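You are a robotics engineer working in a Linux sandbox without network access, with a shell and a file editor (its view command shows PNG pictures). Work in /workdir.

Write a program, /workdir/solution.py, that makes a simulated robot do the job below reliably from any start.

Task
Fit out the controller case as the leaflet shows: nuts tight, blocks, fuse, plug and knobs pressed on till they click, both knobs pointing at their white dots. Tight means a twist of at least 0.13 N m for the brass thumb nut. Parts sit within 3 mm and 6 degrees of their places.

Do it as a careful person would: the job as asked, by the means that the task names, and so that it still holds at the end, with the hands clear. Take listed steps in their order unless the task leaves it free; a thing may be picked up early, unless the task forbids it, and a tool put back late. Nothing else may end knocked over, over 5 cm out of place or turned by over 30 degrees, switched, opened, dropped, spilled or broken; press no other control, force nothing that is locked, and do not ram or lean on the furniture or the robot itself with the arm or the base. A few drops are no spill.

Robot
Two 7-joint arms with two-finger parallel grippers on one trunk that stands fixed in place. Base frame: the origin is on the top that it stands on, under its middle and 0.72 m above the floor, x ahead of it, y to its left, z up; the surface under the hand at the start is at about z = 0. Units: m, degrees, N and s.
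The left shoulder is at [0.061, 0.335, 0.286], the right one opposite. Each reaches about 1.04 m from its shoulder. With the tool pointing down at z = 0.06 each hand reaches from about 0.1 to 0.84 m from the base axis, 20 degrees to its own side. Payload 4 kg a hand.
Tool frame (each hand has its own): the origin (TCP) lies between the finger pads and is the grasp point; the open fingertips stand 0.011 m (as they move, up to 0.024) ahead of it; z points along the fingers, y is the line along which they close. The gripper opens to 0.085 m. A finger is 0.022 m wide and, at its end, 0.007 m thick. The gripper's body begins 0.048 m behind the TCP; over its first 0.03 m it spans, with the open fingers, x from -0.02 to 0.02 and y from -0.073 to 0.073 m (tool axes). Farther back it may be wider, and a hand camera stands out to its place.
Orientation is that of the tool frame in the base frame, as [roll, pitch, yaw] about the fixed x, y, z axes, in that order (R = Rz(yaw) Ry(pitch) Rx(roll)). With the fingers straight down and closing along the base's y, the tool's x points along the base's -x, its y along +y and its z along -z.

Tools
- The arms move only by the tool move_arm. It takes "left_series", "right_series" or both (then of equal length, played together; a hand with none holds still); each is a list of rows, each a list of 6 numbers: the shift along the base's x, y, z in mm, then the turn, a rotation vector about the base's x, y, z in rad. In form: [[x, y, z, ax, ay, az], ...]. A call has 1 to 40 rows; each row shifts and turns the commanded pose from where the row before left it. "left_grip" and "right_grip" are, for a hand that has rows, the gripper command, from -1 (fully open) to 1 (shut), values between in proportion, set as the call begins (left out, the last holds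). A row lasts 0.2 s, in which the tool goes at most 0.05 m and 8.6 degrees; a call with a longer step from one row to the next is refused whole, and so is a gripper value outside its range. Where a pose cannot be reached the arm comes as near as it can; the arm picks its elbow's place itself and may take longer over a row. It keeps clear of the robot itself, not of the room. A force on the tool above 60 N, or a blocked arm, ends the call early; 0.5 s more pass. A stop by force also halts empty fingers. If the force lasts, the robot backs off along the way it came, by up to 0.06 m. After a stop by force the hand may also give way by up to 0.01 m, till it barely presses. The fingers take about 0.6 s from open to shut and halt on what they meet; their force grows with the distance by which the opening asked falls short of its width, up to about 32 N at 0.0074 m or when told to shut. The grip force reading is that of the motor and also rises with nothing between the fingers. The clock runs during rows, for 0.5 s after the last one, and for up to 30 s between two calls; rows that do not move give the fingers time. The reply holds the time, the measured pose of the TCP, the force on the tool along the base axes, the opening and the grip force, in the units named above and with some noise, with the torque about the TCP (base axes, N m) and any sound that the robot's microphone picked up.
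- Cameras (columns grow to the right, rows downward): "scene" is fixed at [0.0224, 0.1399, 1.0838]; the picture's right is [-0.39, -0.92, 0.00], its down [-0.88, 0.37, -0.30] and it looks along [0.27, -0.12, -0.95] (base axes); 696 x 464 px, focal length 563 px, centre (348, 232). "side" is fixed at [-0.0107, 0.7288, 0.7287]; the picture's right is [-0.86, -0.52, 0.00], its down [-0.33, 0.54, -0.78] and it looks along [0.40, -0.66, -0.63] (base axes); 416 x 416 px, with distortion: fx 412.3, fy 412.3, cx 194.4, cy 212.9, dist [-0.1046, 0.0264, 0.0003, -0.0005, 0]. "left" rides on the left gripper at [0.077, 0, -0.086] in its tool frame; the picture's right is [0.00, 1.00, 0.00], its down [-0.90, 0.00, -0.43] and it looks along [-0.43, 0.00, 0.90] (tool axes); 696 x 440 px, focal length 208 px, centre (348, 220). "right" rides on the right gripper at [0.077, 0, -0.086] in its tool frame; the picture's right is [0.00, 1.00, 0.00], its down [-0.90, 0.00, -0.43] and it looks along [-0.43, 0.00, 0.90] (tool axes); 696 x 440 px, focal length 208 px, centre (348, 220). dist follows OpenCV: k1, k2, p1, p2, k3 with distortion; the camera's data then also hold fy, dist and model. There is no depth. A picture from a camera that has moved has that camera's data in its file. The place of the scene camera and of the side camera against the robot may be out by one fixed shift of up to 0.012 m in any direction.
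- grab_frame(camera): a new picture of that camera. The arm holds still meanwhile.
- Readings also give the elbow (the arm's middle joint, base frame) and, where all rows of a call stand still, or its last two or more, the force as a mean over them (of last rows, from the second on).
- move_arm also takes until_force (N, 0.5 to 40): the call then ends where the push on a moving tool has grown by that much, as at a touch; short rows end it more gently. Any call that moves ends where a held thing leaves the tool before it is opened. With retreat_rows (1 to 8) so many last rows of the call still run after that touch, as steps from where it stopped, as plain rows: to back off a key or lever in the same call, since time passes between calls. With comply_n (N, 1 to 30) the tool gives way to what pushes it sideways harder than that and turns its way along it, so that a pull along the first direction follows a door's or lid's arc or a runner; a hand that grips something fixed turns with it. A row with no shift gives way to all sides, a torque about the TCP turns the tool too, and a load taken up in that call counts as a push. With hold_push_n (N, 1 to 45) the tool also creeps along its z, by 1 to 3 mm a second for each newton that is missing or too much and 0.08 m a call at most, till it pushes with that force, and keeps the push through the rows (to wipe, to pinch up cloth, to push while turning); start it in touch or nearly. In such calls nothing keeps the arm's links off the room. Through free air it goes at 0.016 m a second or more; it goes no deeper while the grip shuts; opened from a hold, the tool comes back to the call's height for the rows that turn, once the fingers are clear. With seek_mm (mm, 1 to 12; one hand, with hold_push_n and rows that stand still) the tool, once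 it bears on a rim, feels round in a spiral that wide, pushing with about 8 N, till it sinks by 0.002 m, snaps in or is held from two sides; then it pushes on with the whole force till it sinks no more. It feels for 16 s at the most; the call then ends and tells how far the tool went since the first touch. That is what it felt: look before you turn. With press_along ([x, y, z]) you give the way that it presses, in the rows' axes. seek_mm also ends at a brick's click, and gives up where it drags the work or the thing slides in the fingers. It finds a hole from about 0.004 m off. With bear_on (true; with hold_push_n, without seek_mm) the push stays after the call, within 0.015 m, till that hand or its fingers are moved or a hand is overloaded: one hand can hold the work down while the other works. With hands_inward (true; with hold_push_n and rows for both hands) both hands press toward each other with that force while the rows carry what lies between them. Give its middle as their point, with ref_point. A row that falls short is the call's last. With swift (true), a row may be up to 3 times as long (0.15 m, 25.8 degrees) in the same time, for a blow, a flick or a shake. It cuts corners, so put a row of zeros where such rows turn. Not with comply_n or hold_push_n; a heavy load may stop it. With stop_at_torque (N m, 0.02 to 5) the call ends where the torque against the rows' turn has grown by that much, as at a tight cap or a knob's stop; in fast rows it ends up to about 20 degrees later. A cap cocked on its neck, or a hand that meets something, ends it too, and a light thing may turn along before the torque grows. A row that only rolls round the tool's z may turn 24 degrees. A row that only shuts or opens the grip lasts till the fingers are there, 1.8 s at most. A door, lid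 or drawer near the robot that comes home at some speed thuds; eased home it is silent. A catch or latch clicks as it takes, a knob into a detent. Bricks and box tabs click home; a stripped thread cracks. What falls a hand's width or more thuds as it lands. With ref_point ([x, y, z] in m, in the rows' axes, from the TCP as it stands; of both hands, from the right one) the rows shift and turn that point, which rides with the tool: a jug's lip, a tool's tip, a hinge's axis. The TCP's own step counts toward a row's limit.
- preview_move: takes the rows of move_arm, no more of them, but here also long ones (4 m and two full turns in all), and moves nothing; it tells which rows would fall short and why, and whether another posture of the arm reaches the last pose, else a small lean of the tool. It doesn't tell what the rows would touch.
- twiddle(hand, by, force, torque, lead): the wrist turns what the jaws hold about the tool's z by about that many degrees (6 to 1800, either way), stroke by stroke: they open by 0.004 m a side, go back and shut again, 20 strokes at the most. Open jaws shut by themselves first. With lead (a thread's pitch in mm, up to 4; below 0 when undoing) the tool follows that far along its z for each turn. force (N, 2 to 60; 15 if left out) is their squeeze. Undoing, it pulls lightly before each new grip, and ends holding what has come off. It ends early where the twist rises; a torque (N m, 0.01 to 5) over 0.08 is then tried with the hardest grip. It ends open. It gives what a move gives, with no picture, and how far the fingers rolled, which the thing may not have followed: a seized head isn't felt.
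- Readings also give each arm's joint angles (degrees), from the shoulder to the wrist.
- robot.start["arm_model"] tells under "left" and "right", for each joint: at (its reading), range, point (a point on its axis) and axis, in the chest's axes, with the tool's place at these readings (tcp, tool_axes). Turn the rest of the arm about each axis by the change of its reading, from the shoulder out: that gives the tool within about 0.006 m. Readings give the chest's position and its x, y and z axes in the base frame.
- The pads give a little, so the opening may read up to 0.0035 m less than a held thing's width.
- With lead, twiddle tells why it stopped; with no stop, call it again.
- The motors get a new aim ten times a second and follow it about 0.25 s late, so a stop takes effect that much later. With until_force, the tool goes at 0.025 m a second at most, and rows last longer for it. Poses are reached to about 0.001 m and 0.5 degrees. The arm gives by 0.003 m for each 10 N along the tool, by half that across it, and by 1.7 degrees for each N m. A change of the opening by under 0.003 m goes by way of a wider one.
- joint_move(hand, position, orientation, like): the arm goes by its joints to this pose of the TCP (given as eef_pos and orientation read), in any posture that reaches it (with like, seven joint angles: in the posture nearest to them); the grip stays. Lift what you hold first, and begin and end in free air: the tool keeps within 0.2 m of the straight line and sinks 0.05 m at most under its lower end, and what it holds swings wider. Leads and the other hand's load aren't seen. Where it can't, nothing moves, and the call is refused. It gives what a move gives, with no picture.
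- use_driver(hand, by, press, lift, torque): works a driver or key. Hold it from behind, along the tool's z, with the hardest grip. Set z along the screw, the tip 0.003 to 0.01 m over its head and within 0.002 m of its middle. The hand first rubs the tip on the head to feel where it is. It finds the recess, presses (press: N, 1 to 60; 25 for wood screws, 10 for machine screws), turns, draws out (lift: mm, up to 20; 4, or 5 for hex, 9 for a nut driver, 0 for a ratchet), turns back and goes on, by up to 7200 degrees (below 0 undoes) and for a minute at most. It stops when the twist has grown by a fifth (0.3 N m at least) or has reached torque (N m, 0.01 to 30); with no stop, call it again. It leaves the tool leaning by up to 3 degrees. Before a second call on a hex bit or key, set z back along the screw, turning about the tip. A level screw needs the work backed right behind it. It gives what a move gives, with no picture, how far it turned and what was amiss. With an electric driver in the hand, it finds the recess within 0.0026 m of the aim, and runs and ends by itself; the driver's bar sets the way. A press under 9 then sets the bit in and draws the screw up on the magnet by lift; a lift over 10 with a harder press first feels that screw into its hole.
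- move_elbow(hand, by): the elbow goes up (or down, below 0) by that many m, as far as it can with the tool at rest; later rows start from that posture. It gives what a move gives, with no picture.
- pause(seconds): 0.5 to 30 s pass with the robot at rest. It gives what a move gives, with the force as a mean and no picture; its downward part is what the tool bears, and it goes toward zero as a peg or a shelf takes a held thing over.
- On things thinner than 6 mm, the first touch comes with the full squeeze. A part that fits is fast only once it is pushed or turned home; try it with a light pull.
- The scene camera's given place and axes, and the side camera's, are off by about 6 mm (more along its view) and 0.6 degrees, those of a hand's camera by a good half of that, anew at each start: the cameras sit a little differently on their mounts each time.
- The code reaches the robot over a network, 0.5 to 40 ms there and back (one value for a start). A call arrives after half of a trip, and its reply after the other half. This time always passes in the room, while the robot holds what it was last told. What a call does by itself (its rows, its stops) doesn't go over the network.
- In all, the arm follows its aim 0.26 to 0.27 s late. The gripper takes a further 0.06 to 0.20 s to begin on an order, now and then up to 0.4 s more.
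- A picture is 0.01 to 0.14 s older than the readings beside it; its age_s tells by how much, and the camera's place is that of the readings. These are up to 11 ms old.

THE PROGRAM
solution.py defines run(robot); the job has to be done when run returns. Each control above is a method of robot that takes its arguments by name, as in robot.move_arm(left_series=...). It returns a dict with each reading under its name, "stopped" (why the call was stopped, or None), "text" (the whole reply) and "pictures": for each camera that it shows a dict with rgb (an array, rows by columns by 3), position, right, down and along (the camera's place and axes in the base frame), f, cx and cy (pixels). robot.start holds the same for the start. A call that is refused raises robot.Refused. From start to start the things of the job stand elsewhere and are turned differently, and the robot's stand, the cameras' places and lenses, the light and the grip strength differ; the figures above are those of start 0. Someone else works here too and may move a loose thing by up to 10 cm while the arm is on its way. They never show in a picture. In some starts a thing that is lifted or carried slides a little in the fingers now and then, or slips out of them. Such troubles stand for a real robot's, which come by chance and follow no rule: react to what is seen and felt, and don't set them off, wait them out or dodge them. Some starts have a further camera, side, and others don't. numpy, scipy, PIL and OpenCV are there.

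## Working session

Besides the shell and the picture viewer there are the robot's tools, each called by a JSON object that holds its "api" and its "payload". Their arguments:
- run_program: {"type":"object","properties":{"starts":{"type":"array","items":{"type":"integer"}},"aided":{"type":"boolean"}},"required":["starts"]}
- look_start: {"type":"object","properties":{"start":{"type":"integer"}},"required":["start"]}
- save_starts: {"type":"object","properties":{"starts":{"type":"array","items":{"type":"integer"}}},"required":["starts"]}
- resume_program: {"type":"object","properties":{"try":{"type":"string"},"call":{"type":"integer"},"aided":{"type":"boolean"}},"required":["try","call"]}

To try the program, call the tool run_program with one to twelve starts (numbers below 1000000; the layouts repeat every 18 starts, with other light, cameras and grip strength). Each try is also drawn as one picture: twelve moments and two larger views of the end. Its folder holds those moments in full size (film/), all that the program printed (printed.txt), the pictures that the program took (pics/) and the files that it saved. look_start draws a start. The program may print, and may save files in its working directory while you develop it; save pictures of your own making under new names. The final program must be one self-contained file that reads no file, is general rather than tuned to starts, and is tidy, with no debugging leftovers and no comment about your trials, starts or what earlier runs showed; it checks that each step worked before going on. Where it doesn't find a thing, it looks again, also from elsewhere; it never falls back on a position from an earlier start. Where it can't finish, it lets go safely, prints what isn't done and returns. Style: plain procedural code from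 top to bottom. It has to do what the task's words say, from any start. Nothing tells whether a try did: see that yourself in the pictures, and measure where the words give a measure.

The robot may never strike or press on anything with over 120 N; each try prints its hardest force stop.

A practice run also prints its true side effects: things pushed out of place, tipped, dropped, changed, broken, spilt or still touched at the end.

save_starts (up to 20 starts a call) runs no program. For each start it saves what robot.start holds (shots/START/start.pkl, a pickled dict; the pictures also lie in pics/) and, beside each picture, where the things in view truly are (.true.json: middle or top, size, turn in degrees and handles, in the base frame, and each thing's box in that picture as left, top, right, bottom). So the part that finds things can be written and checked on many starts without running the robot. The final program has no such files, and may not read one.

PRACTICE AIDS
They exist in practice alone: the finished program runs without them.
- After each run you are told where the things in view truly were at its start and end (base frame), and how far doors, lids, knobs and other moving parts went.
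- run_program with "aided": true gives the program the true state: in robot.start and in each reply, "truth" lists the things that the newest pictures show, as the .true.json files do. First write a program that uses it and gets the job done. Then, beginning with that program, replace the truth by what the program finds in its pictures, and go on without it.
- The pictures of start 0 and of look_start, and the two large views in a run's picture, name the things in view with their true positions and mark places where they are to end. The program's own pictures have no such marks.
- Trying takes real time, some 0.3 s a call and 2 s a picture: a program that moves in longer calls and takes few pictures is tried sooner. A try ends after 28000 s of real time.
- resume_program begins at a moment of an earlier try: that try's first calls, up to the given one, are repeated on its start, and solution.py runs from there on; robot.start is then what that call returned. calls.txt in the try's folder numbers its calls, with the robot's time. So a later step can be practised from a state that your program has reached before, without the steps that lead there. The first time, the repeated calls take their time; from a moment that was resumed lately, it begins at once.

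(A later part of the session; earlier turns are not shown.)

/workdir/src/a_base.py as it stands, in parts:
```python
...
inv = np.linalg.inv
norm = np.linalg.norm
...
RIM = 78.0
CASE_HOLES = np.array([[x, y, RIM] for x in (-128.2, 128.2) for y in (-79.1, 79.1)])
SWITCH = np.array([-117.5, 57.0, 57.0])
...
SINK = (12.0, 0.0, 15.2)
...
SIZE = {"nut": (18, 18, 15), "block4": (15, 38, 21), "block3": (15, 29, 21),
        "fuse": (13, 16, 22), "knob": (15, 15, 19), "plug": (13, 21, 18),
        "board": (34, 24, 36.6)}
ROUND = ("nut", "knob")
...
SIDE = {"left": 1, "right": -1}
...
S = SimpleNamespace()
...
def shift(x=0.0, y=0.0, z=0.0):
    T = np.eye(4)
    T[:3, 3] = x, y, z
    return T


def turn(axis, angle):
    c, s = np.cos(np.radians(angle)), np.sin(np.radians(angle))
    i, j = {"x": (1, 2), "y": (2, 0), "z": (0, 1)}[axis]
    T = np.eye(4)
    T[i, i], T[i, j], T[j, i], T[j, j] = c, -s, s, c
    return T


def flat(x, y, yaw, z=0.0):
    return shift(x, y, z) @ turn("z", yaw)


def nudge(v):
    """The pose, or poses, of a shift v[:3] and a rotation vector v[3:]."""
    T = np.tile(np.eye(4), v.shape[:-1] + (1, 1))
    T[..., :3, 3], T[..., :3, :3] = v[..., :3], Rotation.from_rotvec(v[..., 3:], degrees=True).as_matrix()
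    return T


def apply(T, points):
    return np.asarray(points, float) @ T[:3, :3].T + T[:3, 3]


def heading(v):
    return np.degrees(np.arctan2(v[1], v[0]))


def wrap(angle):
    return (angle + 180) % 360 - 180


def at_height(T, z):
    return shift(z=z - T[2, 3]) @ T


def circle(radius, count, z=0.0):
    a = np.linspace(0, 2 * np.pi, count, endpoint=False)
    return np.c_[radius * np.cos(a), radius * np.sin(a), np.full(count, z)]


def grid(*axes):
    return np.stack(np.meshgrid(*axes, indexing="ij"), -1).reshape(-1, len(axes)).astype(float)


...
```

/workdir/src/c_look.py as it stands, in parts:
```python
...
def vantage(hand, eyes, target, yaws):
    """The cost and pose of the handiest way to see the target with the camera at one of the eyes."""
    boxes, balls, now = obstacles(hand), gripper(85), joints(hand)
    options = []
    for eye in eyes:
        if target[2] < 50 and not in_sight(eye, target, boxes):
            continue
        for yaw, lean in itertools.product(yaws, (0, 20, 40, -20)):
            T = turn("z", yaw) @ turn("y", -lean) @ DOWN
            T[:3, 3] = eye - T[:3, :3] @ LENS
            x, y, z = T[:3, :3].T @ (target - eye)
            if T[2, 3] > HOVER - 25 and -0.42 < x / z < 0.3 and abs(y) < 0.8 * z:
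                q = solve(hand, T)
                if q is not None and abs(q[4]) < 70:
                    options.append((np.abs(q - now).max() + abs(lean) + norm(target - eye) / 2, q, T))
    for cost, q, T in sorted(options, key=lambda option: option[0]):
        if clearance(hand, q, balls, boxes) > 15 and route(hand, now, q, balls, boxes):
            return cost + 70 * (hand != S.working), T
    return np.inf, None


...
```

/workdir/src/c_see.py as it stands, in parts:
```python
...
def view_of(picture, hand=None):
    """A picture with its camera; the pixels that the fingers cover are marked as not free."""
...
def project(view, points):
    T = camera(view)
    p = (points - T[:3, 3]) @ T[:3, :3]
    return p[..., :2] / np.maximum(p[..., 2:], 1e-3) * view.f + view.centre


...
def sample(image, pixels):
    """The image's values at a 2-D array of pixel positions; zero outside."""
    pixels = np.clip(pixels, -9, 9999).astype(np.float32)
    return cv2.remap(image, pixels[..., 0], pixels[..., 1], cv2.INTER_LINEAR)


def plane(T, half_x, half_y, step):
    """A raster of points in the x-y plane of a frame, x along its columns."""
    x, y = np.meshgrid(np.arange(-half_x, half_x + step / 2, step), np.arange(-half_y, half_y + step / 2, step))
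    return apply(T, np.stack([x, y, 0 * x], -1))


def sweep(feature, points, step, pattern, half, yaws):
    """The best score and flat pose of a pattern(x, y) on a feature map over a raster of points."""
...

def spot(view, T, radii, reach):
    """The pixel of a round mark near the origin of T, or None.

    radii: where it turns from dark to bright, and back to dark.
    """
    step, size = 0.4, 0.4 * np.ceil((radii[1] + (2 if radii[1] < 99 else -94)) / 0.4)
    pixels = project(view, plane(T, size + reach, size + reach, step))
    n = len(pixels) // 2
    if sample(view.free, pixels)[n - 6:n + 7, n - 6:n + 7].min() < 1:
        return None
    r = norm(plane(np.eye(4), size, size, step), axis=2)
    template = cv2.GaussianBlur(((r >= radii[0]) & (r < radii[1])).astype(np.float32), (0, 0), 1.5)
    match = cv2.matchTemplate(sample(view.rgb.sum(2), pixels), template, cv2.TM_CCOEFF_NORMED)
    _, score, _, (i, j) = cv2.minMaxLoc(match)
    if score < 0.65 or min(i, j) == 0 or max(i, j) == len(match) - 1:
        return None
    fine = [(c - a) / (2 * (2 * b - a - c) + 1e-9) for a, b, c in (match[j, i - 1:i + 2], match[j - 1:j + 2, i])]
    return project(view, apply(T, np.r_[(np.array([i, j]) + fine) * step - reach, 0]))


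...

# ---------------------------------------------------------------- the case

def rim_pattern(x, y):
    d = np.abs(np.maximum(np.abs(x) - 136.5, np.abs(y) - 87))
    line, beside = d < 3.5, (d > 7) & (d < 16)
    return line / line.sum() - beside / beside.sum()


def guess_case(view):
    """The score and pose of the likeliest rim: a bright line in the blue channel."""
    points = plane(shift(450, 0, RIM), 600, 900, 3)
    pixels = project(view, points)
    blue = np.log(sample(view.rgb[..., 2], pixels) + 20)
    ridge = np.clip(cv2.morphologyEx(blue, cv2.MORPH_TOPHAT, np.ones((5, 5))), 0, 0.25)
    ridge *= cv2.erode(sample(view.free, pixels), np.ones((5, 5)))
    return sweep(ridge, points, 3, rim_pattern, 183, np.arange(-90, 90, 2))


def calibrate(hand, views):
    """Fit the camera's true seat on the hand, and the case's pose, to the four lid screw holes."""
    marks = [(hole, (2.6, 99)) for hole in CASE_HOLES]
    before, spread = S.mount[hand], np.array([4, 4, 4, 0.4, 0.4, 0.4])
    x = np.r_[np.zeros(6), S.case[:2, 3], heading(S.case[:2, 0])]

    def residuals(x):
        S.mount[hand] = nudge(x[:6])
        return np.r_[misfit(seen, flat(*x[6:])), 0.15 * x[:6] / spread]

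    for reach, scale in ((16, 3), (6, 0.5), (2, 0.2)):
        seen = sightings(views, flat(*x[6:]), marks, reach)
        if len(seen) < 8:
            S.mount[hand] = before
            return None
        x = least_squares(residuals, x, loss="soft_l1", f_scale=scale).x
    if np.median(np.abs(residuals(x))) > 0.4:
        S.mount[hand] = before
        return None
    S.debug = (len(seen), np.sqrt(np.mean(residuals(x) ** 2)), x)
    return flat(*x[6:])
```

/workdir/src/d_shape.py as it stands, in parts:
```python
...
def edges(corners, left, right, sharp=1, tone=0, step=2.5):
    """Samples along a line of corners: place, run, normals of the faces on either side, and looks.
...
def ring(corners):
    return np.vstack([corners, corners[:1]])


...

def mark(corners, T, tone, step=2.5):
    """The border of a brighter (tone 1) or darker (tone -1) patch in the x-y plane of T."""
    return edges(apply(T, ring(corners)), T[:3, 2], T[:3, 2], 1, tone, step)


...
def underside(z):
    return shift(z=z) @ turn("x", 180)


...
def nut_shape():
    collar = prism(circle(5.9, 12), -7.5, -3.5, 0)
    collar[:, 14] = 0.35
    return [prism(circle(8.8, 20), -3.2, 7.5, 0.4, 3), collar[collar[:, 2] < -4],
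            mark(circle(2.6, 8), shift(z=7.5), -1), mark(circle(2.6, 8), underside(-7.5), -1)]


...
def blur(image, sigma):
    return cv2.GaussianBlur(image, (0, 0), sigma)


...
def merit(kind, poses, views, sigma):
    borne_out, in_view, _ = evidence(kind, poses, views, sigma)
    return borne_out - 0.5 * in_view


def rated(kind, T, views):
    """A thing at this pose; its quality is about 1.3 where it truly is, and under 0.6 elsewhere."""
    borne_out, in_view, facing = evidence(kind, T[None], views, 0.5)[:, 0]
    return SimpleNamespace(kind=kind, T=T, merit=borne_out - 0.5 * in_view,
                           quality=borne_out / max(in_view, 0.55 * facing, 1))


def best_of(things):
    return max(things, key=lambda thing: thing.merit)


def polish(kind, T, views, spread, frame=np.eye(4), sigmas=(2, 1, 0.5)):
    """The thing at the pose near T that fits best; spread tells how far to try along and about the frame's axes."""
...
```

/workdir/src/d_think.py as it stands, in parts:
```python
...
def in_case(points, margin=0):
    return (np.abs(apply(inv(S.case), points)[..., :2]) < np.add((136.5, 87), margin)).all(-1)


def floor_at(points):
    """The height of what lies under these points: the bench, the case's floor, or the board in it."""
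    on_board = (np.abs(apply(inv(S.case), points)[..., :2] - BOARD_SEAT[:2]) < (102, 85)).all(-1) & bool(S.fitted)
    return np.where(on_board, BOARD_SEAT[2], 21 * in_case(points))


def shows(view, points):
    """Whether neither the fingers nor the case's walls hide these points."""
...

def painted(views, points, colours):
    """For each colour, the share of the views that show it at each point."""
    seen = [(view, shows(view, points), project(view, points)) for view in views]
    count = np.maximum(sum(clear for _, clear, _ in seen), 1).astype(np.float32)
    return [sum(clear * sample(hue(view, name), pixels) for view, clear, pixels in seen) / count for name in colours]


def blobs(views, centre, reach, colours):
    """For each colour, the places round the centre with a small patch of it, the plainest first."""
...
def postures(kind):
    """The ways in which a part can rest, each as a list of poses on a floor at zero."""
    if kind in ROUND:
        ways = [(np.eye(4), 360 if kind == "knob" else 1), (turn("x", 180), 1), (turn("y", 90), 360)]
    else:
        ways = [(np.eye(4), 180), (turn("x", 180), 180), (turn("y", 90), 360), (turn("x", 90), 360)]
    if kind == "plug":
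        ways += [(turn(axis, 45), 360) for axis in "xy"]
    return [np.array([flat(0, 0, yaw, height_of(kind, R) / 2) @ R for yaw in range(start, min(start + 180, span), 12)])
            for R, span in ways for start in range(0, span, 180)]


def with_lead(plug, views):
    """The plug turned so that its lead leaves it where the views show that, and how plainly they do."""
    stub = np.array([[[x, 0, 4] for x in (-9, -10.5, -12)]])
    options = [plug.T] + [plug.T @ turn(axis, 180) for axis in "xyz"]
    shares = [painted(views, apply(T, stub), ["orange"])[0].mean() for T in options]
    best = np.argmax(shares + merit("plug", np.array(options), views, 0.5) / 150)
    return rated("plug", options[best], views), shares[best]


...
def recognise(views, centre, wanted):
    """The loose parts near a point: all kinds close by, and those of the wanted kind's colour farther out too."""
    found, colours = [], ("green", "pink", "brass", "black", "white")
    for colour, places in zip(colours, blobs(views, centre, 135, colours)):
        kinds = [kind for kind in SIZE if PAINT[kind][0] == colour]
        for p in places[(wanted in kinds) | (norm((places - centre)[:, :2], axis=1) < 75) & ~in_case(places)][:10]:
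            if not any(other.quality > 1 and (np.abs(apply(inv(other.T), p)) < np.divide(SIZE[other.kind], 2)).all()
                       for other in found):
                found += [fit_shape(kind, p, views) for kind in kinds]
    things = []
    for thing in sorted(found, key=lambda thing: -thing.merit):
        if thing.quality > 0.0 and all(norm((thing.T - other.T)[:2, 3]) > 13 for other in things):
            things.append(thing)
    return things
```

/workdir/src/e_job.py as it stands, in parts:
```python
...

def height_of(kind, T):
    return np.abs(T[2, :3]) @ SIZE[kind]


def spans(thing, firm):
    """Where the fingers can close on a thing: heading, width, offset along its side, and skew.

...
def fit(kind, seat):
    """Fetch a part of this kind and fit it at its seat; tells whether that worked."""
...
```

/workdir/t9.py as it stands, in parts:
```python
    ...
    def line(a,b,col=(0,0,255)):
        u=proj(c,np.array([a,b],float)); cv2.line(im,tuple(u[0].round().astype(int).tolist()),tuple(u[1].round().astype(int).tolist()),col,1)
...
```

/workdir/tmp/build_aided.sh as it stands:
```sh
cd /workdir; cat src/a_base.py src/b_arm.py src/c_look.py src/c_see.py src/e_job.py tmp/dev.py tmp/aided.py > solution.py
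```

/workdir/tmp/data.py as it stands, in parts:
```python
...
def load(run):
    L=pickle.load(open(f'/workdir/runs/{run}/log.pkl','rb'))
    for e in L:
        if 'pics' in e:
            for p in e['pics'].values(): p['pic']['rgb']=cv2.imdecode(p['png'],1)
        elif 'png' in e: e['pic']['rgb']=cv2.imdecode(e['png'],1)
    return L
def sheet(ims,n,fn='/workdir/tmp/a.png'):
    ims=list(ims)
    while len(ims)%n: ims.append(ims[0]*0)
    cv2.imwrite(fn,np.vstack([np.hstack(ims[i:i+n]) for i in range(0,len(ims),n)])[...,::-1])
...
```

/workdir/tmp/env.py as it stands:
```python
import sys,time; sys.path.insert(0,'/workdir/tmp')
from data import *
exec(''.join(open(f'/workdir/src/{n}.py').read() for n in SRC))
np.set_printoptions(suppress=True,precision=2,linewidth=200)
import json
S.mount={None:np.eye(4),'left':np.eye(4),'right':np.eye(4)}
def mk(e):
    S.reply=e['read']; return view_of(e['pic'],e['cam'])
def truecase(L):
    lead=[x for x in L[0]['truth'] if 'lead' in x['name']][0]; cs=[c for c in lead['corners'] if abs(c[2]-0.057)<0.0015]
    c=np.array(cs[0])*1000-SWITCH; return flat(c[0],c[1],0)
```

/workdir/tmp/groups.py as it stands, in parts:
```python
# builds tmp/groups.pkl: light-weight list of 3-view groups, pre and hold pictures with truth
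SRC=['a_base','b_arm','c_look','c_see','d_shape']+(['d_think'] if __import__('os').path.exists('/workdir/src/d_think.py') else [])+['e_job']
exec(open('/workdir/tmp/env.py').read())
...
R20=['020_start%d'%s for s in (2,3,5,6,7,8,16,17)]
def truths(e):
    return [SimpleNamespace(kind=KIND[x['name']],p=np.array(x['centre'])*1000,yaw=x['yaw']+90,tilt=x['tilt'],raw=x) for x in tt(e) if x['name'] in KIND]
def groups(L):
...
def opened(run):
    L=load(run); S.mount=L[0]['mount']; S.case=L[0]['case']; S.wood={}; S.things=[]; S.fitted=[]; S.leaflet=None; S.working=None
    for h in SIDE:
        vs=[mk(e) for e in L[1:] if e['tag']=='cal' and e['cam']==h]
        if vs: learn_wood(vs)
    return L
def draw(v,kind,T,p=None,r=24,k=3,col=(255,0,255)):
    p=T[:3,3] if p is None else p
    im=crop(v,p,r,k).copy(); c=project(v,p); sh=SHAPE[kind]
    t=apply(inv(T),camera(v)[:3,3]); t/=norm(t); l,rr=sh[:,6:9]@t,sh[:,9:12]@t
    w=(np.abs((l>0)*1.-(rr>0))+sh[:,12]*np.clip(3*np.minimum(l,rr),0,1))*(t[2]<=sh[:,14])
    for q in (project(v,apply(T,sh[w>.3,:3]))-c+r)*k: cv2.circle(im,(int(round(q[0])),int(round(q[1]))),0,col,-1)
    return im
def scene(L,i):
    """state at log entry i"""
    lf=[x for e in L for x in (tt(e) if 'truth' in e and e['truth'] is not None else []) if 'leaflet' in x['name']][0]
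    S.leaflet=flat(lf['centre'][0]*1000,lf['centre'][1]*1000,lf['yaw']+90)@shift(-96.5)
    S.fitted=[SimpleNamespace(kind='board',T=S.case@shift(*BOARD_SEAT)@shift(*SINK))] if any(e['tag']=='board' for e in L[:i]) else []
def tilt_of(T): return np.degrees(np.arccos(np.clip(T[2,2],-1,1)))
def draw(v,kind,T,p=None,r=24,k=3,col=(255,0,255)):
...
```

View /workdir/tmp/b.png

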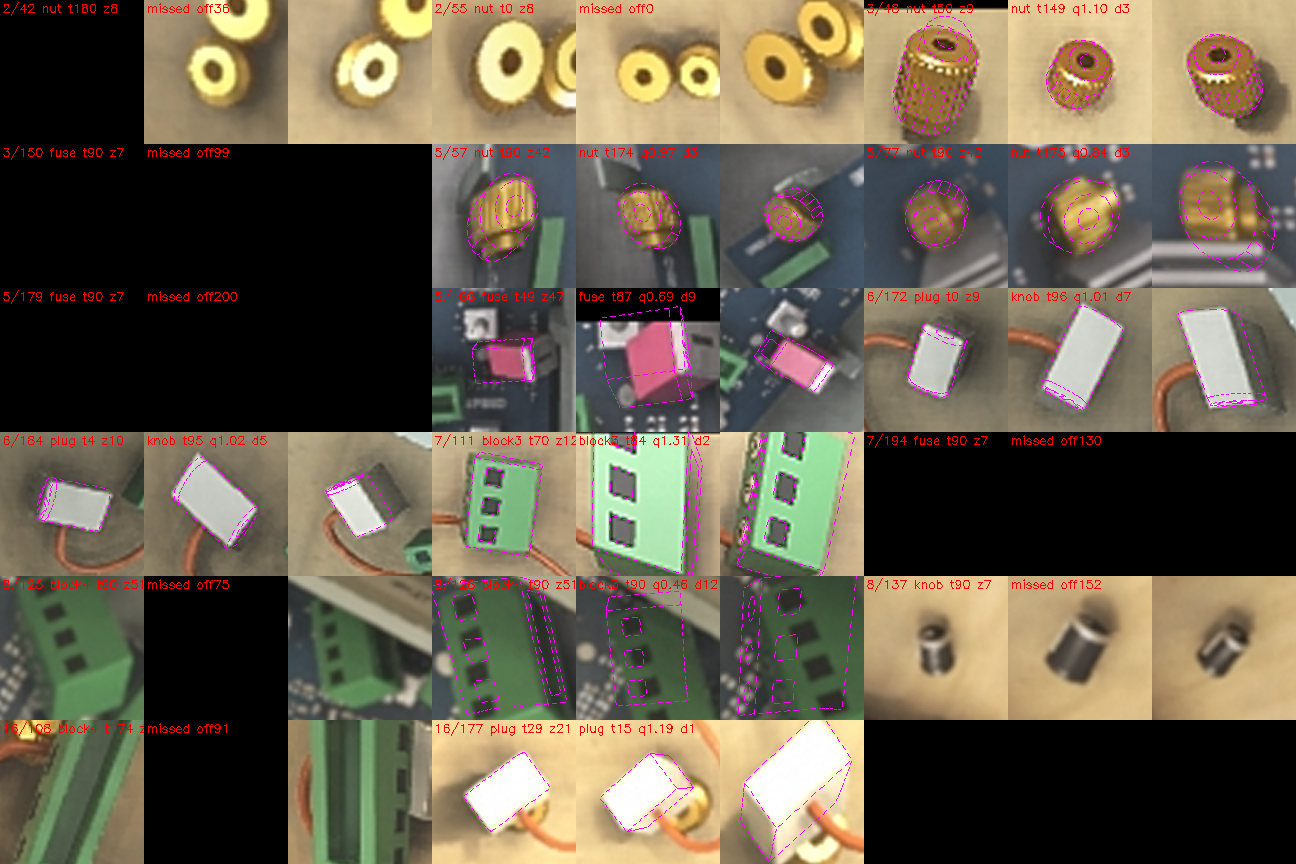

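```bash
cd /workdir && python - <<'E'
s=open('src/d_shape.py').read()
s=s.replace('''def mark(corners, T, tone, step=2.5):
    """The border of a brighter (tone 1) or darker (tone -1) patch in the x-y plane of T."""
    return edges(apply(T, ring(corners)), T[:3, 2], T[:3, 2], 1, tone, step)''','''def mark(corners, T, tone, step=2.5, weight=1.0):
    """The border of a brighter (tone 1) or darker (tone -1) patch in the x-y plane of T."""
    return edges(apply(T, ring(corners)), T[:3, 2], T[:3, 2], weight, tone, step)''')
s=s.replace("mark(circle(2.6, 8), shift(z=7.5), -1), mark(circle(2.6, 8), underside(-7.5), -1)]","mark(circle(2.6, 8), shift(z=7.5), -1, weight=2.5), mark(circle(2.6, 8), underside(-7.5), -1, weight=2.5)]")
open('src/d_shape.py','w').write(s)
s=open('src/d_think.py').read()
s=s.replace('''        ways = [(np.eye(4), 360 if kind == "knob" else 1), (turn("x", 180), 1), (turn("y", 90), 360)]
''','''        ways = [(np.eye(4), 360 if kind == "knob" else 1), (turn("x", 180), 1), (turn("y", 90), 360)]
        ways += [(turn("y", 50), 360)] if kind == "nut" else []
''')
s=s.replace('''    stub = np.array([[[x, 0, 4] for x in (-9, -10.5, -12)]])''','''    stub = np.array([[[x, 0, 4] for x in (-8, -10, -12, -14)]])''')
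s=s.replace("other.quality > 1 and","other.quality > 1.2 and")
open('src/d_think.py','w').write(s)
s=open('src/e_job.py').read()
s=s.replace('''def height_of(kind, T):
    return np.abs(T[2, :3]) @ SIZE[kind]
''','''def height_of(kind, T):
    up = np.abs(T[2, :3])
    if kind == "nut":
        return max(17.6 * norm(up[:2]) + 6.4 * up[2], 11.8 * norm(up[:2]) + 15 * up[2] - 5 * norm(up[:2]) * up[2])
    return SIZE[kind][0] * norm(up[:2]) + SIZE[kind][2] * up[2] if kind in ROUND else up @ SIZE[kind]
''')
open('src/e_job.py','w').write(s)
E
cat > tmp/t5.py <<'E'
exec(open('/workdir/tmp/groups.py').read())
print([round(height_of('nut',turn('y',a)),1) for a in (0,20,50,70,90)])
ims=[]
for run,g in (('3',48),('5',57),('5',77),('5',42),('6',172),('6',184),('5',188),('7',111),('8',191),('8',200),('8',206),('7',200),('7',209),('2',152)):
    L=opened('020_start'+run); scene(L,g); _,kind,t,es=[x for x in groups(L) if x[0]==g][0]; vs=[mk(e) for e in es]
    th=recognise(vs,es[0]['target'],kind); x=min(th,key=lambda x:norm(x.T[:3,3]-t.p))
    print(run,g,kind,t.tilt,round(t.yaw),'->',x.kind,round(tilt_of(x.T)),round(heading(x.T[:2,1])-90),x.T[:3,3]-t.p,round(x.quality,2),getattr(x,'lead',''))
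    ims+=[draw(v,x.kind,x.T,r=20,k=4,col=(0,0,255)) for v in vs]
    if x.kind=='plug':
        for v,im in zip(vs,ims[-3:]):
            q=(project(v,apply(x.T,[(-6.5,0,4),(-14,0,4)]))-project(v,x.T[:3,3])+20)*4; cv2.line(im,*[tuple(map(int,a)) for a in q],(0,255,0),1)
sheet(ims,9)
E
python tmp/t5.py
```

```text
[np.float64(15.0), np.float64(16.5), np.float64(17.6), np.float64(18.7), np.float64(17.6)]
3 48 nut 50 69 -> nut 50 76 [-0.68  0.63 -0.2 ] 1.23 
5 57 nut 90 -80 -> nut 90 -261 [-1.28 -0.02  0.8 ] 0.84 
5 77 nut 90 -90 -> nut 90 -89 [-0.88  0.79  0.8 ] 0.69 
5 42 nut 90 -47 -> nut 90 -46 [-1.03  0.14  0.8 ] 0.79 
6 172 plug 0 245 -> plug 0 -114 [-0.16 -0.49  0.  ] 1.3 0.8099718
6 184 plug 4 230 -> plug 0 -131 [-0.4  -0.99 -1.  ] 1.32 0.6527249
5 188 fuse 49 194 -> fuse 127 10 [-1.86  0.64 -0.46] 0.7 
7 111 block3 70 50 -> block3 85 -132 [2.11 1.19 0.65] 1.31 
8 191 plug 44 -69 -> plug 45 -69 [ 0.86 -0.8  -1.04] 1.24 0.35487074
8 200 plug 156 174 -> plug 166 -183 [-1.   -0.49  0.58] 1.22 0.2539037
8 206 plug 61 191 -> plug 60 -170 [ 0.66 -0.39  0.1 ] 1.42 0.14381316
7 200 plug 90 127 -> plug 90 -233 [ 0.73  0.33 -0.5 ] 1.3 0.66983855
7 209 plug 90 173 -> plug 91 -187 [ 0.91 -0.23  0.6 ] 1.34 0.6512286
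2 152 plug 90 228 -> plug 90 -132 [-0.78  0.44 -0.5 ] 1.34 0.20442721
```

View /workdir/tmp/a.png

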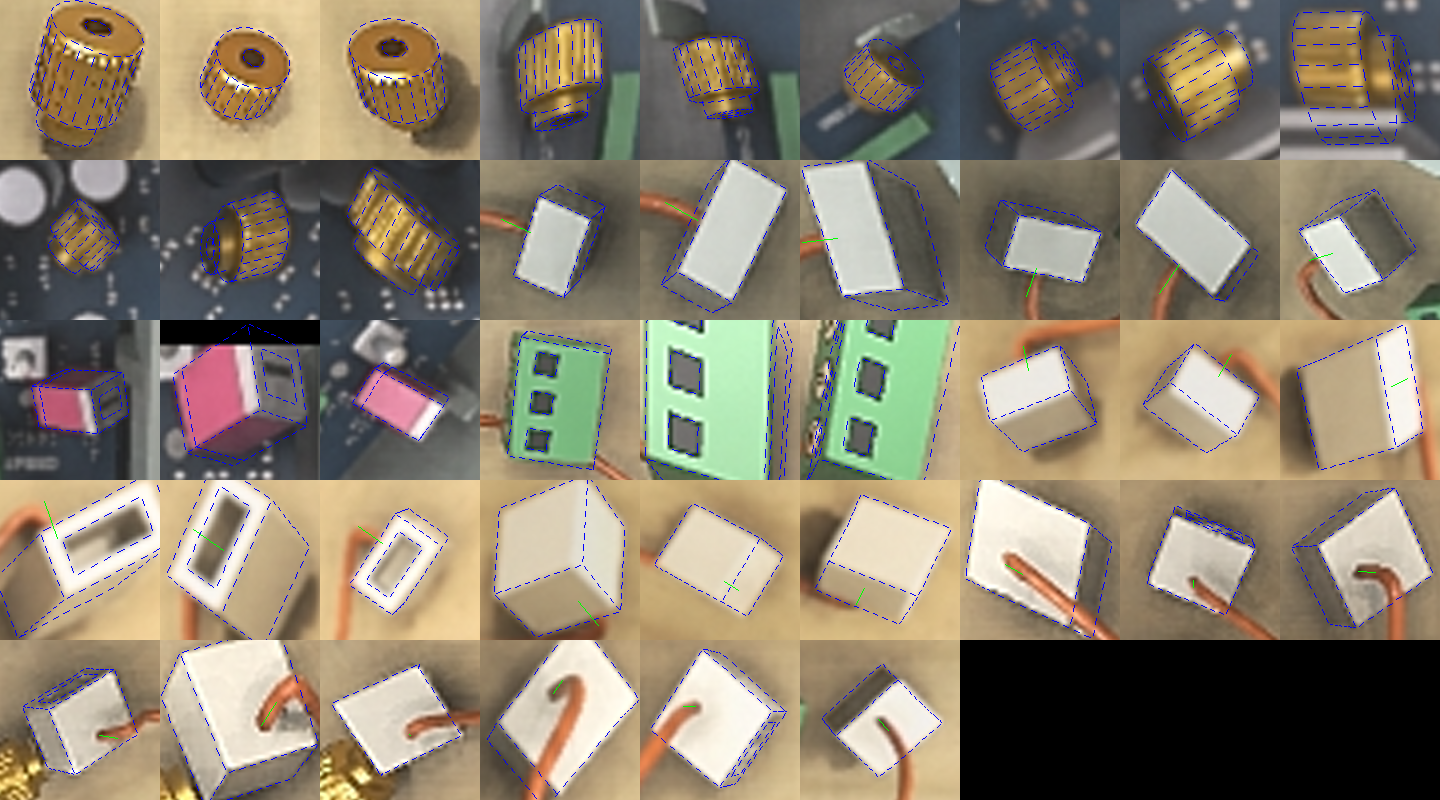

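```bash
cd /workdir && python - <<'E'
s=open('src/e_job.py').read()
s=s.replace('''def height_of(kind, T):
    up = np.abs(T[2, :3])
    if kind == "nut":
        return max(17.6 * norm(up[:2]) + 6.4 * up[2], 11.8 * norm(up[:2]) + 15 * up[2] - 5 * norm(up[:2]) * up[2])
    return SIZE[kind][0] * norm(up[:2]) + SIZE[kind][2] * up[2] if kind in ROUND else up @ SIZE[kind]
''','''def height_of(kind, T):
    up = np.abs(T[2, :3])
    if kind in ROUND:
        up = np.array([norm(up[:2]), 0, up[2]])
    return min(up @ SIZE[kind], 17.6 if kind == "nut" else np.inf)
''')
open('src/e_job.py','w').write(s)

s=open('src/c_look.py').read()
s=s.replace("-0.42 < x / z < 0.3","-0.45 < x / z < 0.15")
open('src/c_look.py','w').write(s)

s=open('src/c_see.py').read()
s=s[:s.index('def spot(')]+'''

# ---------------------------------------------------------------- the case

def rim_pattern(x, y):
    d = np.abs(np.maximum(np.abs(x) - 136.5, np.abs(y) - 87))
    line, beside = d < 3.5, (d > 7) & (d < 16)
    return line / line.sum() - beside / beside.sum()


def guess_case(views):
    """The pose of the likeliest rim, a bright line in the blue channel, with the dark glands at its -x end; or None."""
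    points, guesses = plane(shift(450, 0, RIM), 600, 900, 3), []
    for view in views:
        pixels = project(view, points)
        blue = np.log(sample(view.rgb[..., 2], pixels) + 20)
        ridge = np.clip(cv2.morphologyEx(blue, cv2.MORPH_TOPHAT, np.ones((5, 5))), 0, 0.25)
        ridge *= cv2.erode(sample(view.free, pixels), np.ones((5, 5)))
        guesses.append((*sweep(ridge, points, 3, rim_pattern, 183, np.arange(-90, 90, 2)), view))
    score, T, view = max(guesses, key=lambda guess: guess[0])
    dark = np.vstack([grid((-165, -155), range(-60, 30, 8), [45]), grid((-125, -118), (58, 66), [50])])
    ends = [at_height(T, 0) @ turn("z", flip) for flip in (0, 180)]
    S.debug = score, [np.log(sample(view.rgb, project(view, apply(end, dark[None]))) + 20).mean() for end in ends]
    return None if score < 0.03 else ends[0]


def hole_in(view, T, reach):
    """The pixel of a lid screw hole near the origin of T, or None."""
    step, size = 0.4, 5.2
    pixels = project(view, plane(T, size + reach, size + reach, step))
    n = len(pixels) // 2
    if sample(view.free, pixels)[n - 6:n + 7, n - 6:n + 7].min() < 1:
        return None
    template = blur((norm(plane(np.eye(4), size, size, step), axis=2) >= 2.6).astype(np.float32), 1.5)
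    match = cv2.matchTemplate(sample(view.rgb.sum(2), pixels), template, cv2.TM_CCOEFF_NORMED)
    _, score, _, (i, j) = cv2.minMaxLoc(match)
    if score < 0.65 or min(i, j) == 0 or max(i, j) == len(match) - 1:
        return None
    fine = [(c - a) / (2 * (2 * b - a - c) + 1e-9) for a, b, c in (match[j, i - 1:i + 2], match[j - 1:j + 2, i])]
    return project(view, apply(T, np.r_[(np.array([i, j]) + fine) * step - reach, 0]))


def calibrate(views, case):
    """Fit the cameras' true seats on the hands, and the case's pose, to the four lid screw holes."""
    x = np.r_[case[:2, 3], heading(case[:2, 0]), np.zeros(12)]

    def residuals(x):
        S.mount["left"], S.mount["right"] = nudge(x[3:].reshape(2, 6))
        return np.concatenate([project(view, apply(flat(*x[:3]), hole)) - pixel for view, hole, pixel in seen]
                              + [x[3:] / np.tile(np.repeat((27, 2.7), 3), 2)])

    S.mount.update(left=np.eye(4), right=np.eye(4))
    for reach, scale in ((16, 3), (6, 0.5), (2, 0.2)):
        seen = [(view, hole, hole_in(view, flat(*x[:3]) @ shift(*hole), reach)) for view in views for hole in CASE_HOLES]
        seen = [sighting for sighting in seen if sighting[2] is not None]
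        if any(sum(view.hand == hand for view, _, _ in seen) < 8 for hand in S.hands):
            return None
        x = least_squares(residuals, x, loss="soft_l1", f_scale=scale).x
    return flat(*x[:3]) if np.median(np.abs(residuals(x))) < 0.4 else None
'''
s=s.replace("\n\n\n\n# ----","\n\n\n# ----")
open('src/c_see.py','w').write(s)

s=open('src/d_think.py').read()
s=s.replace('''def painted(views, points, colours):
    """For each colour, the share of the views that show it at each point."""
    seen = [(view, shows(view, points), project(view, points)) for view in views]
    count = np.maximum(sum(clear for _, clear, _ in seen), 1).astype(np.float32)''','''def painted(views, points, colours, least=1):
    """For each colour, the share of the views that show it at each point, counted out of so many at least."""
    seen = [(view, shows(view, points), project(view, points)) for view in views]
    count = np.maximum(sum(clear for _, clear, _ in seen), least).astype(np.float32)''')
s=s[:s.index('def with_lead')]+'''def right_way_round(part, views):
    """The part turned end for end where that fits better; a plug counts only with a lead leaving it."""
    options = [rated(part.kind, part.T @ turn(axis, angle), views) for axis, angle in zip("xxyz", (0, 180, 180, 180))]
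    for option in options if part.kind == "plug" else ():
        lead = painted(views, apply(option.T, grid((-8, -10, -12, -14), [0], [4])[None]), ["orange"])[0].mean()
        option.merit += 100 * lead
        option.quality *= min(1, 0.5 + 5 * lead)
    return best_of(options)


def fit_part(kind, p, views):
    """The best-fitting part of this kind near a point: at rest on the floor, or else leaning."""
    steps, floor = np.linspace(-1, 1, 4) * (5 if "block" in kind else 3), floor_at(p)
    offsets = np.array([shift(*p[:2] + d, floor) for d in grid(steps, steps)])
    starts = []
    for poses in postures(kind):
        poses = (offsets[:, None] @ poses).reshape(-1, 4, 4)
        scores = merit(kind, poses, views, 1.5)
        starts.append((scores.max(), poses[scores.argmax()]))
    fits = [polish(kind, T, views, (1.5, 1.5, 0, 0, 0, 6)) for _, T in sorted(starts, key=lambda start: -start[0])[:4]]
    best = best_of(fits)
    if 0.4 < best.quality < 1.35 or kind == "plug":
        leaning = [polish(kind, shift(z=2) @ fit.T, views, (3, 3, 4, 12, 12, 8)) for fit in fits]
        best = best_of([best] + [fit for fit in leaning if fit.merit > 1.15 * best.merit + 8
                                 and fit.T[2, 3] - height_of(kind, fit.T) / 2 > floor - 3])
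    return right_way_round(best, views)


def recognise(views, centre, wanted):
    """The loose parts near a point: all kinds close by, and those of the wanted kind's colour farther out too."""
    found, colours = [], ("green", "pink", "brass", "black", "white")
    for colour, places in zip(colours, blobs(views, centre, 135, colours)):
        kinds = [kind for kind in SIZE if PAINT[kind][0] == colour]
        for p in places[(wanted in kinds) | (norm((places - centre)[:, :2], axis=1) < 75) & ~in_case(places)][:10]:
            if not any(other.quality > 1.2 and (np.abs(apply(inv(other.T), p)) < np.divide(SIZE[other.kind], 2)).all()
                       for other in found):
                found += [fit_part(kind, p, views) for kind in kinds]
    parts = []
    for part in sorted(found, key=lambda part: -part.merit):
        if part.quality > 0.62 and all(apart(part, other) > 13 for other in parts + S.fitted[1:]):
            parts.append(part)
    return parts


def apart(thing, other):
    return norm((thing.T - other.T)[:2, 3])


def board_pattern(x, y):
    d = np.maximum(np.abs(x) - 101.5, np.abs(y) - 77.5)
    inside, round_it = (d < 0) & (d > -25), (d > 0) & (d < 20)
    return inside / inside.sum() - round_it / round_it.sum()


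def fit_board(views, centre, reach):
    """The best-fitting board round a point: flat on the bench, or else at any height and lean."""
    fits = []
    for z, spread in ((3, (5, 5, 0, 0, 0, 2)), (34, (8, 8, 8, 8, 8, 3)), (70, (8, 8, 12, 10, 10, 3))):
        points = plane(shift(*centre[:2], z), reach, reach, 4)
        T = sweep(painted(views, points, ["blue"])[0], points, 4, board_pattern, 156, range(0, 180, 4))[1]
        fits += [polish("board", T @ turn("z", flip) @ shift(*SINK), views, spread, sigmas=(4, 2, 1, 0.5))
                 for flip in (0, 180)]
        if best_of(fits).quality > 1.2:
            break
    return best_of(fits)


def fit_leaflet(views):
    """The pose of the middle of the leaflet's lower edge, or None."""
    places = grid(range(130, 230, 6), range(-150, 151, 6), (-6, -3, 0, 3, 6))
    poses = np.array([S.case @ flat(*place) for place in places])
    leaflet = polish("leaflet", poses[merit("leaflet", poses, views, 2).argmax()], views, (3, 3, 0, 0, 0, 1.5))
    S.debug = leaflet.quality
    return leaflet.T if leaflet.quality > 0.6 else None


def trace_lead(views, centre):
    """Bring the points of the plug's lead near this place up to date."""
    cells = grid(*[np.arange(-70, 71, 2)] * 2, np.arange(2, 96, 2)).reshape(71, -1, 3) + np.r_[centre[:2], 0]
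    found = cells[painted(views, cells, ["orange"], 2)[0] > 0.75]
    found = np.unique(np.round(found / 3) * 3, axis=0)
    S.lead = np.vstack([S.lead[(np.abs(S.lead - centre)[:, :2] > 50).any(1)],
                        found[norm(found - apply(S.case, SWITCH), axis=1) < 290]])


def bare(p, radius):
    """Whether the last survey showed nothing but the bench round this point."""
    points = plane(shift(*p[:2]), radius, radius, 5)
    wood = painted(S.views, points, ["wood"])[0]
    return blur(wood, 1)[norm(points - p, axis=2) < radius].min() > 0.6


def pointing(T, view):
    """A standing knob's pose with -x along its pointer, and how well its face matches."""
    local = plane(np.eye(4), 8, 8, 0.4)
    r, grey = norm(local, axis=2), view.rgb.sum(2)
    face = blur(((r > 5.3) & (r < 7.1) | (np.abs(local[..., 1]) < 0.9) & (local[..., 0] < 0)).astype(np.float32), 1.3)

    def mismatch(x):
        seen = sample(grey, project(view, apply(T @ flat(x[0], x[1], 10 * x[2], 9.5), local)))
        return -np.nan_to_num(np.corrcoef(seen[r < 6.4], face[r < 6.4])[0, 1])

    x = min(grid([0], [0], range(36)), key=mismatch)
    best = minimize(mismatch, x, method="Nelder-Mead", options={"initial_simplex": x + 0.4 * np.eye(4, 3), "xatol": 0.01})
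    return T @ flat(*best.x[:2], 10 * best.x[2]), -best.fun
'''
open('src/d_think.py','w').write(s)
E
cat > tmp/t6.py <<'E'
exec(open('/workdir/tmp/groups.py').read())
cv2.setNumThreads(1)
TRUE={s:(395,10,0) for s in range(18)}|{8:(295,10,0),11:(295,10,0),10:(345,10,0),9:(395,-290,0),15:(345,-240,0),17:(345,-240,0),1:(697,-421,45)}
if 'a' in sys.argv[1]:
  for s in range(18):
    st=pickle.load(open(f'shots/{s}/start.pkl','rb')); S.reply=st; S.mount={None:np.eye(4),'left':np.eye(4),'right':np.eye(4)}; o=[]
    for n,p in st['pictures'].items():
        if n=='side': continue
        T=guess_case([view_of(p,n if n in SIDE else None)]); 
        o.append(f"{n} {S.debug[0]:.3f} "+('-' if T is None else f"e{norm(T[:2,3]-TRUE[s][:2]):.0f} y{heading(T[:2,0]):.0f} d{S.debug[1][1]-S.debug[1][0]:.2f}"))
    print(s,' | '.join(o))
if 'b' in sys.argv[1]:
  for run in R20:
    L=opened(run); s=int(run[9:]); scene(L,0); lf=S.leaflet; S.leaflet=None; S.hands=list(SIDE)
    cal=[mk(e) for e in L[1:] if e['tag']=='cal']; sv=[mk(e) for e in L[1:] if e['tag']=='survey']
    S.mount={None:np.eye(4),'left':np.eye(4),'right':np.eye(4)}
    g=guess_case(cal[::3]); d=S.debug; c=calibrate(cal,g); S.case=c
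    t0=time.time(); l=fit_leaflet(cal[::3]+sv); t1=time.time(); S.leaflet=l; q=S.debug
    b=fit_board(cal+sv,S.case[:3,3],700); t2=time.time()
    tb=[t for t in truths(L[0]) if t.kind=='board'][0]; Tb=flat(*tb.p[:2],tb.yaw,tb.p[2])@shift(SINK[0])
    print(s,f"{d[0]:.3f} {d[1][1]-d[1][0]:.2f}",g[:2,3]-TRUE[s][:2],'cal',c[:2,3]-TRUE[s][:2],round(heading(c[:2,0]),2),'leaf',(l-lf)[:2,3],round(q,2),round(t1-t0,1),'board',(b.T-Tb)[:3,3],round(wrap(heading(b.T[:2,0])-tb.yaw),1),round(b.quality,2),round(t2-t1,1))
    tr=[t for t in truths(L[0]) if t.kind!='board']; cols=("green","pink","brass","black","white"); t0=time.time()
    S.things=[b]
    for col,pl in zip(cols,blobs(cal+sv,S.case[:3,3],540,cols)):
        print('   ',col,''.join('X' if any(norm((t.p-p)[:2])<12 and PAINT[t.kind][0]==col for t in tr) else 'o' if any(norm((t.p-p)[:2])<20 for t in tr) else 'b' if norm((p-tb.p)[:2])<130 else '.' for p in pl)[:40],end='')
    print(' t',round(time.time()-t0,1))
E
python tmp/t6.py a > tmp/o1.txt & python tmp/t6.py b; wait; cat tmp/o1.txt
```

```text
0 scene 0.138 e4 y0 d0.25 | right 0.158 e2 y0 d0.73 | left 0.141 e7 y0 d1.16
1 scene 0.097 e14 y46 d0.62 | right 0.080 e7 y44 d0.22 | left 0.100 e7 y46 d-0.48
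2 scene 0.130 e14 y0 d0.73 | right 0.136 e2 y0 d0.71 | left 0.157 e4 y0 d0.51
3 scene 0.145 e8 y0 d-0.06 | right 0.147 e2 y0 d0.66 | left 0.096 e6 y0 d1.69
4 scene 0.119 e14 y0 d0.57 | right 0.125 e4 y0 d0.64 | left 0.083 e11 y0 d2.00
5 scene 0.137 e11 y0 d0.58 | right 0.117 e19 y0 d1.16 | left 0.113 e2 y0 d0.52
6 scene 0.151 e9 y0 d0.45 | right 0.134 e1 y0 d0.45 | left 0.122 e4 y0 d0.59
7 scene 0.129 e18 y0 d0.07 | right 0.116 e2 y2 d0.69 | left 0.139 e9 y0 d0.85
8 scene 0.166 e23 y0 d0.46 | right 0.120 e2 y0 d1.80 | left 0.081 e8 y0 d1.92
9 scene 0.119 e11 y0 d0.46 | right 0.114 e3 y0 d0.68 | left 0.138 e1 y0 d1.22
10 scene 0.152 e10 y0 d0.54 | right 0.157 e1 y0 d0.42 | left 0.141 e3 y0 d0.25
11 scene 0.144 e11 y0 d0.57 | right 0.110 e11 y0 d0.81 | left 0.076 e2 y0 d1.87
12 scene 0.122 e11 y0 d0.50 | right 0.087 e2 y0 d1.94 | left 0.100 e5 y0 d1.78
13 scene 0.149 e8 y0 d0.69 | right 0.124 e19 y0 d1.38 | left 0.102 e8 y0 d2.06
14 scene 0.120 e15 y0 d0.45 | right 0.132 e3 y0 d0.50 | left 0.104 e7 y0 d1.44
15 scene 0.122 e19 y0 d0.57 | right 0.055 e7 y0 d2.12 | left 0.111 e9 y0 d1.87
16 scene 0.138 e8 y0 d0.09 | right 0.129 e4 y0 d0.70 | left 0.140 e2 y0 d0.56
17 scene 0.162 e11 y0 d0.24 | right 0.084 e3 y0 d2.01 | left 0.126 e7 y0 d1.95Traceback (most recent call last):
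  File "/workdir/tmp/t6.py", line 21, in <module>
    print(s,f"{d[0]:.3f} {d[1][1]-d[1][0]:.2f}",g[:2,3]-TRUE[s][:2],'cal',c[:2,3]-TRUE[s][:2],round(heading(c[:2,0]),2),'leaf',(l-lf)[:2,3],round(q,2),round(t1-t0,1),'board',(b.T-Tb)[:3,3],round(wrap(heading(b.T[:2,0])-tb.yaw),1),round(b.quality,2),round(t2-t1,1))
                                                                                                                                ~^~~
TypeError: unsupported operand type(s) for -: 'NoneType' and 'float'
```

```bash
cd /workdir && cat > tmp/t7.py <<'E'
exec(open('/workdir/tmp/groups.py').read())
L=opened('020_start2'); scene(L,0); lf=S.leaflet; S.leaflet=None
print([x for x in tt(L[0]) if 'leaflet' in x['name']])
cal=[mk(e) for e in L[1:] if e['tag']=='cal']; sv=[mk(e) for e in L[1:] if e['tag']=='survey']
ims=[]
for v in [cal[0],cal[5],sv[0],sv[1]]:
    im=v.rgb.astype(np.uint8).copy()
    for q in project(v,apply(lf,SHAPE['leaflet'][:,:3])): cv2.circle(im,tuple(int(round(a)) for a in q.clip(-9,999)),1,(0,0,255),-1)
    ims.append(im); print(rated('leaflet',lf,[v]).quality)
sheet(ims,2)
E
python tmp/t7.py
```

```text
[{'name': 'controller leaflet', 'centre': [0.679, 0.01, 0.133], 'size': [0.42, 0.193, 0.265], 'yaw': -90.0, 'tilt': 0, 'foot_top_z': [0.0, 0.265]}]
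0.4711434121531468
0.45866558049546263
1.1498765557229205
0.7757930319856332
```

View /workdir/tmp/a.png

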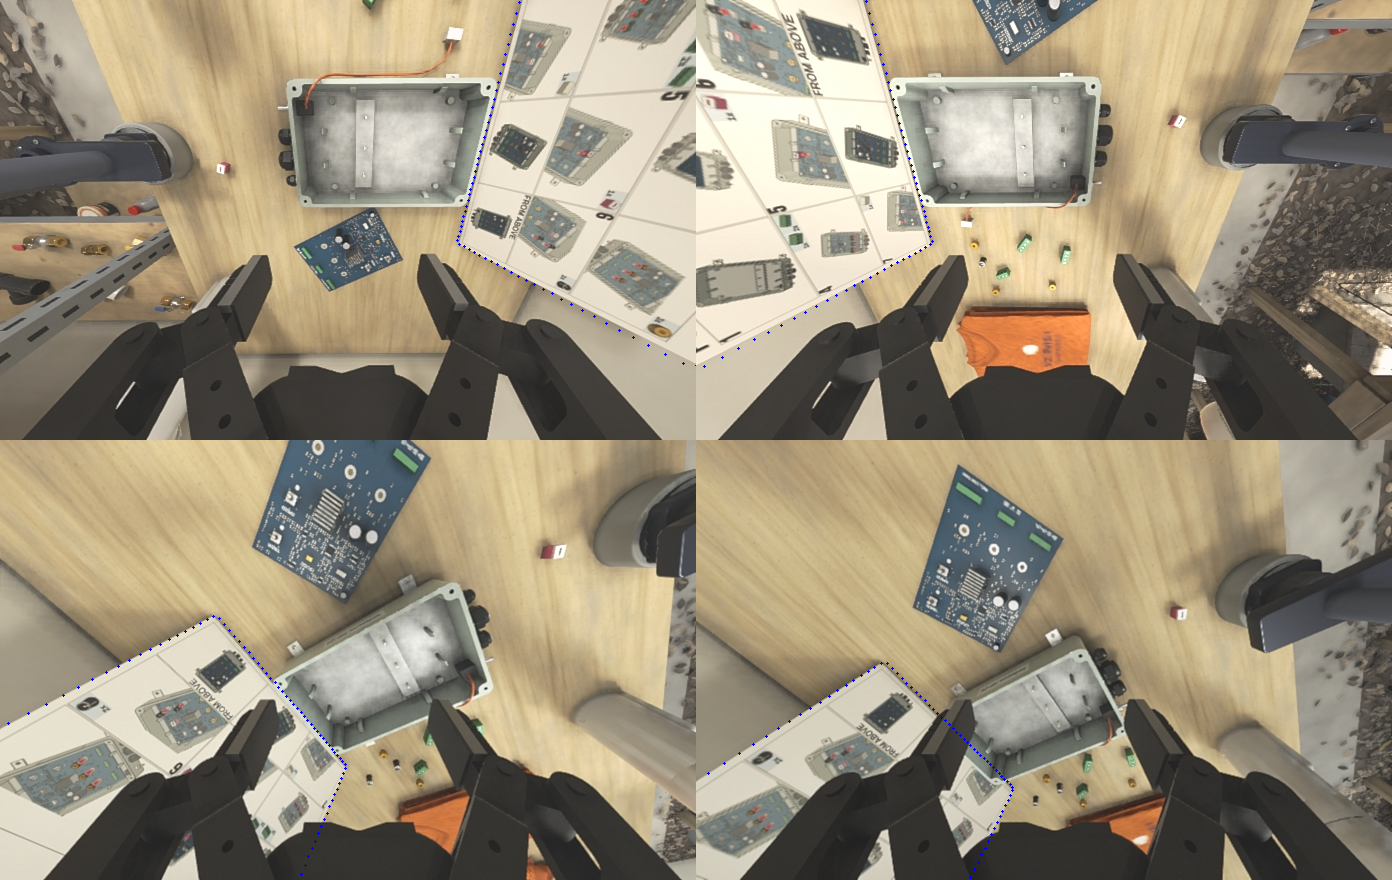

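```bash
cd /workdir && python - <<'E'
s=open('src/d_think.py').read()
s=s.replace('''    S.debug = leaflet.quality
    return leaflet.T if leaflet.quality > 0.6 else None''','''    S.debug = leaflet.merit
    return leaflet.T if leaflet.merit > 60 else None''')
open('src/d_think.py','w').write(s)
s=open('src/c_see.py').read()
old=s[s.index('        guesses.append((*sweep'):s.index('def hole_in')]
s=s.replace(old,'''        guesses.append(sweep(ridge, points, 3, rim_pattern, 183, np.arange(-90, 90, 2)))
    score, T = max(guesses, key=lambda guess: guess[0])
    dark = np.vstack([grid((-165, -155), range(-60, 30, 8), [45]), grid((-125, -118), (58, 66), [50])])
    ends, lighter = apply(at_height(T, 0), [dark, dark * (-1, -1, 1)]), 0
    for view in views:
        light = np.log(sample(view.rgb, project(view, ends)) + 20).mean(2)
        lighter += ((light[1] - light[0]) * sample(view.free, project(view, ends)).min(0)).sum()
    S.debug = score, (0, lighter / len(dark))
    return None if score < 0.05 else at_height(T, 0) @ turn("z", 180 * (lighter < 0))


''')
open('src/c_see.py','w').write(s)
s=open('tmp/t6.py').read()
old=s[s.index("    for n,p in st['pictures']"):s.index("if 'b' in")]
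s=s.replace(old,'''    T=guess_case([view_of(p,n if n in SIDE else None) for n,p in st['pictures'].items() if n!='side'])
    print(s,f"{S.debug[0]:.2f} e{norm(T[:2,3]-TRUE[s][:2]):.0f} y{heading(T[:2,0]):.0f} d{S.debug[1][1]:.2f}",end=' | ')
''')
open('tmp/t6.py','w').write(s)
E
export OMP_NUM_THREADS=1 OPENBLAS_NUM_THREADS=1; python tmp/t6.py a > tmp/o1.txt & python tmp/t6.py b; wait; cat tmp/o1.txt
```

```text
2 0.161 1.32 [-5.  2.] cal [-0.03 -0.18] -0.08 leaf [ 5.02 -0.87] 309.24 2.4 board [ 0.35 -1.11 -0.46] -0.1 1.11 7.6
    green XbbXbXX    pink X........    brass XXX....    black ............bXb...X.b...b........b...bb.    white X.....obb.ob.b.b......o...bb...b...b.... t 0.7
3 0.139 1.55 [-5.  5.] cal [0.32 0.42] 0.15 leaf [3.21 0.66] 252.69 1.9 board [0.72 0.87 0.2 ] -0.0 1.17 6.3
    green XbbbXX...    pink X.........    brass XX.X..    black ..X..X..................b.......b..o....    white o..X...b.........bb.obb..b.b...oo......b t 0.7
5 0.132 1.76 [4. 2.] cal [-0.46  0.84] 0.43 leaf [2.46 1.33] 242.77 2.1 board [0.14 0.54 0.2 ] 0.3 1.1 6.5
    green XXbbXbX    pink X.......    brass X.XX...    black ........X...b....bX.....................    white Xo.b..bbbb........bb..o.obo........b.... t 0.7
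6 0.158 1.57 [ 1. -4.] cal [-0.51 -0.35] 0.1 leaf [3.47 0.07] 203.37 1.9 board [ 0.08 -0.34  0.2 ] 0.3 1.27 4.0
    green XXbbbX...    pink X....    brass XXX......b    black ......b.bX.b..........X...b.............    white oX..bo..bo....bbb..........o...b........ t 0.7
7 0.153 1.69 [-2.  5.] cal [-0.28 -0.61] -0.26 leaf [3.91 0.14] 239.43 2.0 board [-1.57  1.39  0.2 ] -0.4 0.37 6.4
    green bbbXXX    pink X...........    brass XXX..    black XX.b.......b..........bbo......boo......    white X...o...bbb..b...b...bobbb..b..b..b..ob. t 0.7
8 0.147 1.75 [ 5. -1.] cal [-0.23 -0.49] 0.05 leaf [ 5.22 -1.94] 198.63 1.7 board [ 0.98 -0.5   0.2 ] -0.3 1.35 3.8
    green XbbXXb    pink X..........    brass XXX...    black ..................X.....b.b..b.bbbb...b.    white o.X..b..b.bob.bb............o.b......... t 0.8
16 0.181 1.31 [-2.  5.] cal [-0.62 -0.6 ] -0.01 leaf [4.03 0.26] 367.61 2.0 board [-0.63 -0.8   0.2 ] 0.3 1.36 4.0
    green bbXXbX    pink X..........    brass XXX.    black .X....X.............bbb.......o.bo.....b    white Xb.o..b.b...bbb..o..o....o.....o.b...... t 0.8
17 0.180 1.05 [-3. -3.] cal [0.   0.55] 0.19 leaf [ 4.5  -1.19] 202.6 2.0 board [ 0.85 -0.52  0.2 ] 0.2 1.13 7.1
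    green XXXbbb...    pink ..X...........    brass XXX...    black .......X....X...............b..b.....b..    white ........b...b.b.....b.ob......o....b.... t 0.8
0 0.16 e2 y0 d1.47 | 1 0.10 e7 y46 d0.79 | 2 0.16 e4 y0 d2.02 | 3 0.15 e2 y0 d0.42 | 4 0.13 e4 y0 d1.52 | 5 0.14 e11 y0 d1.10 | 6 0.15 e9 y0 d0.99 | 7 0.14 e9 y0 d0.99 | 8 0.17 e23 y0 d0.46 | 9 0.14 e1 y0 d1.01 | 10 0.16 e1 y0 d0.76 | 11 0.14 e11 y0 d0.60 | 12 0.12 e11 y0 d0.46 | 13 0.15 e8 y0 d0.79 | 14 0.13 e3 y0 d1.18 | 15 0.12 e19 y0 d0.57 | 16 0.14 e2 y0 d1.30 | 17 0.16 e11 y0 d0.32 | 
```

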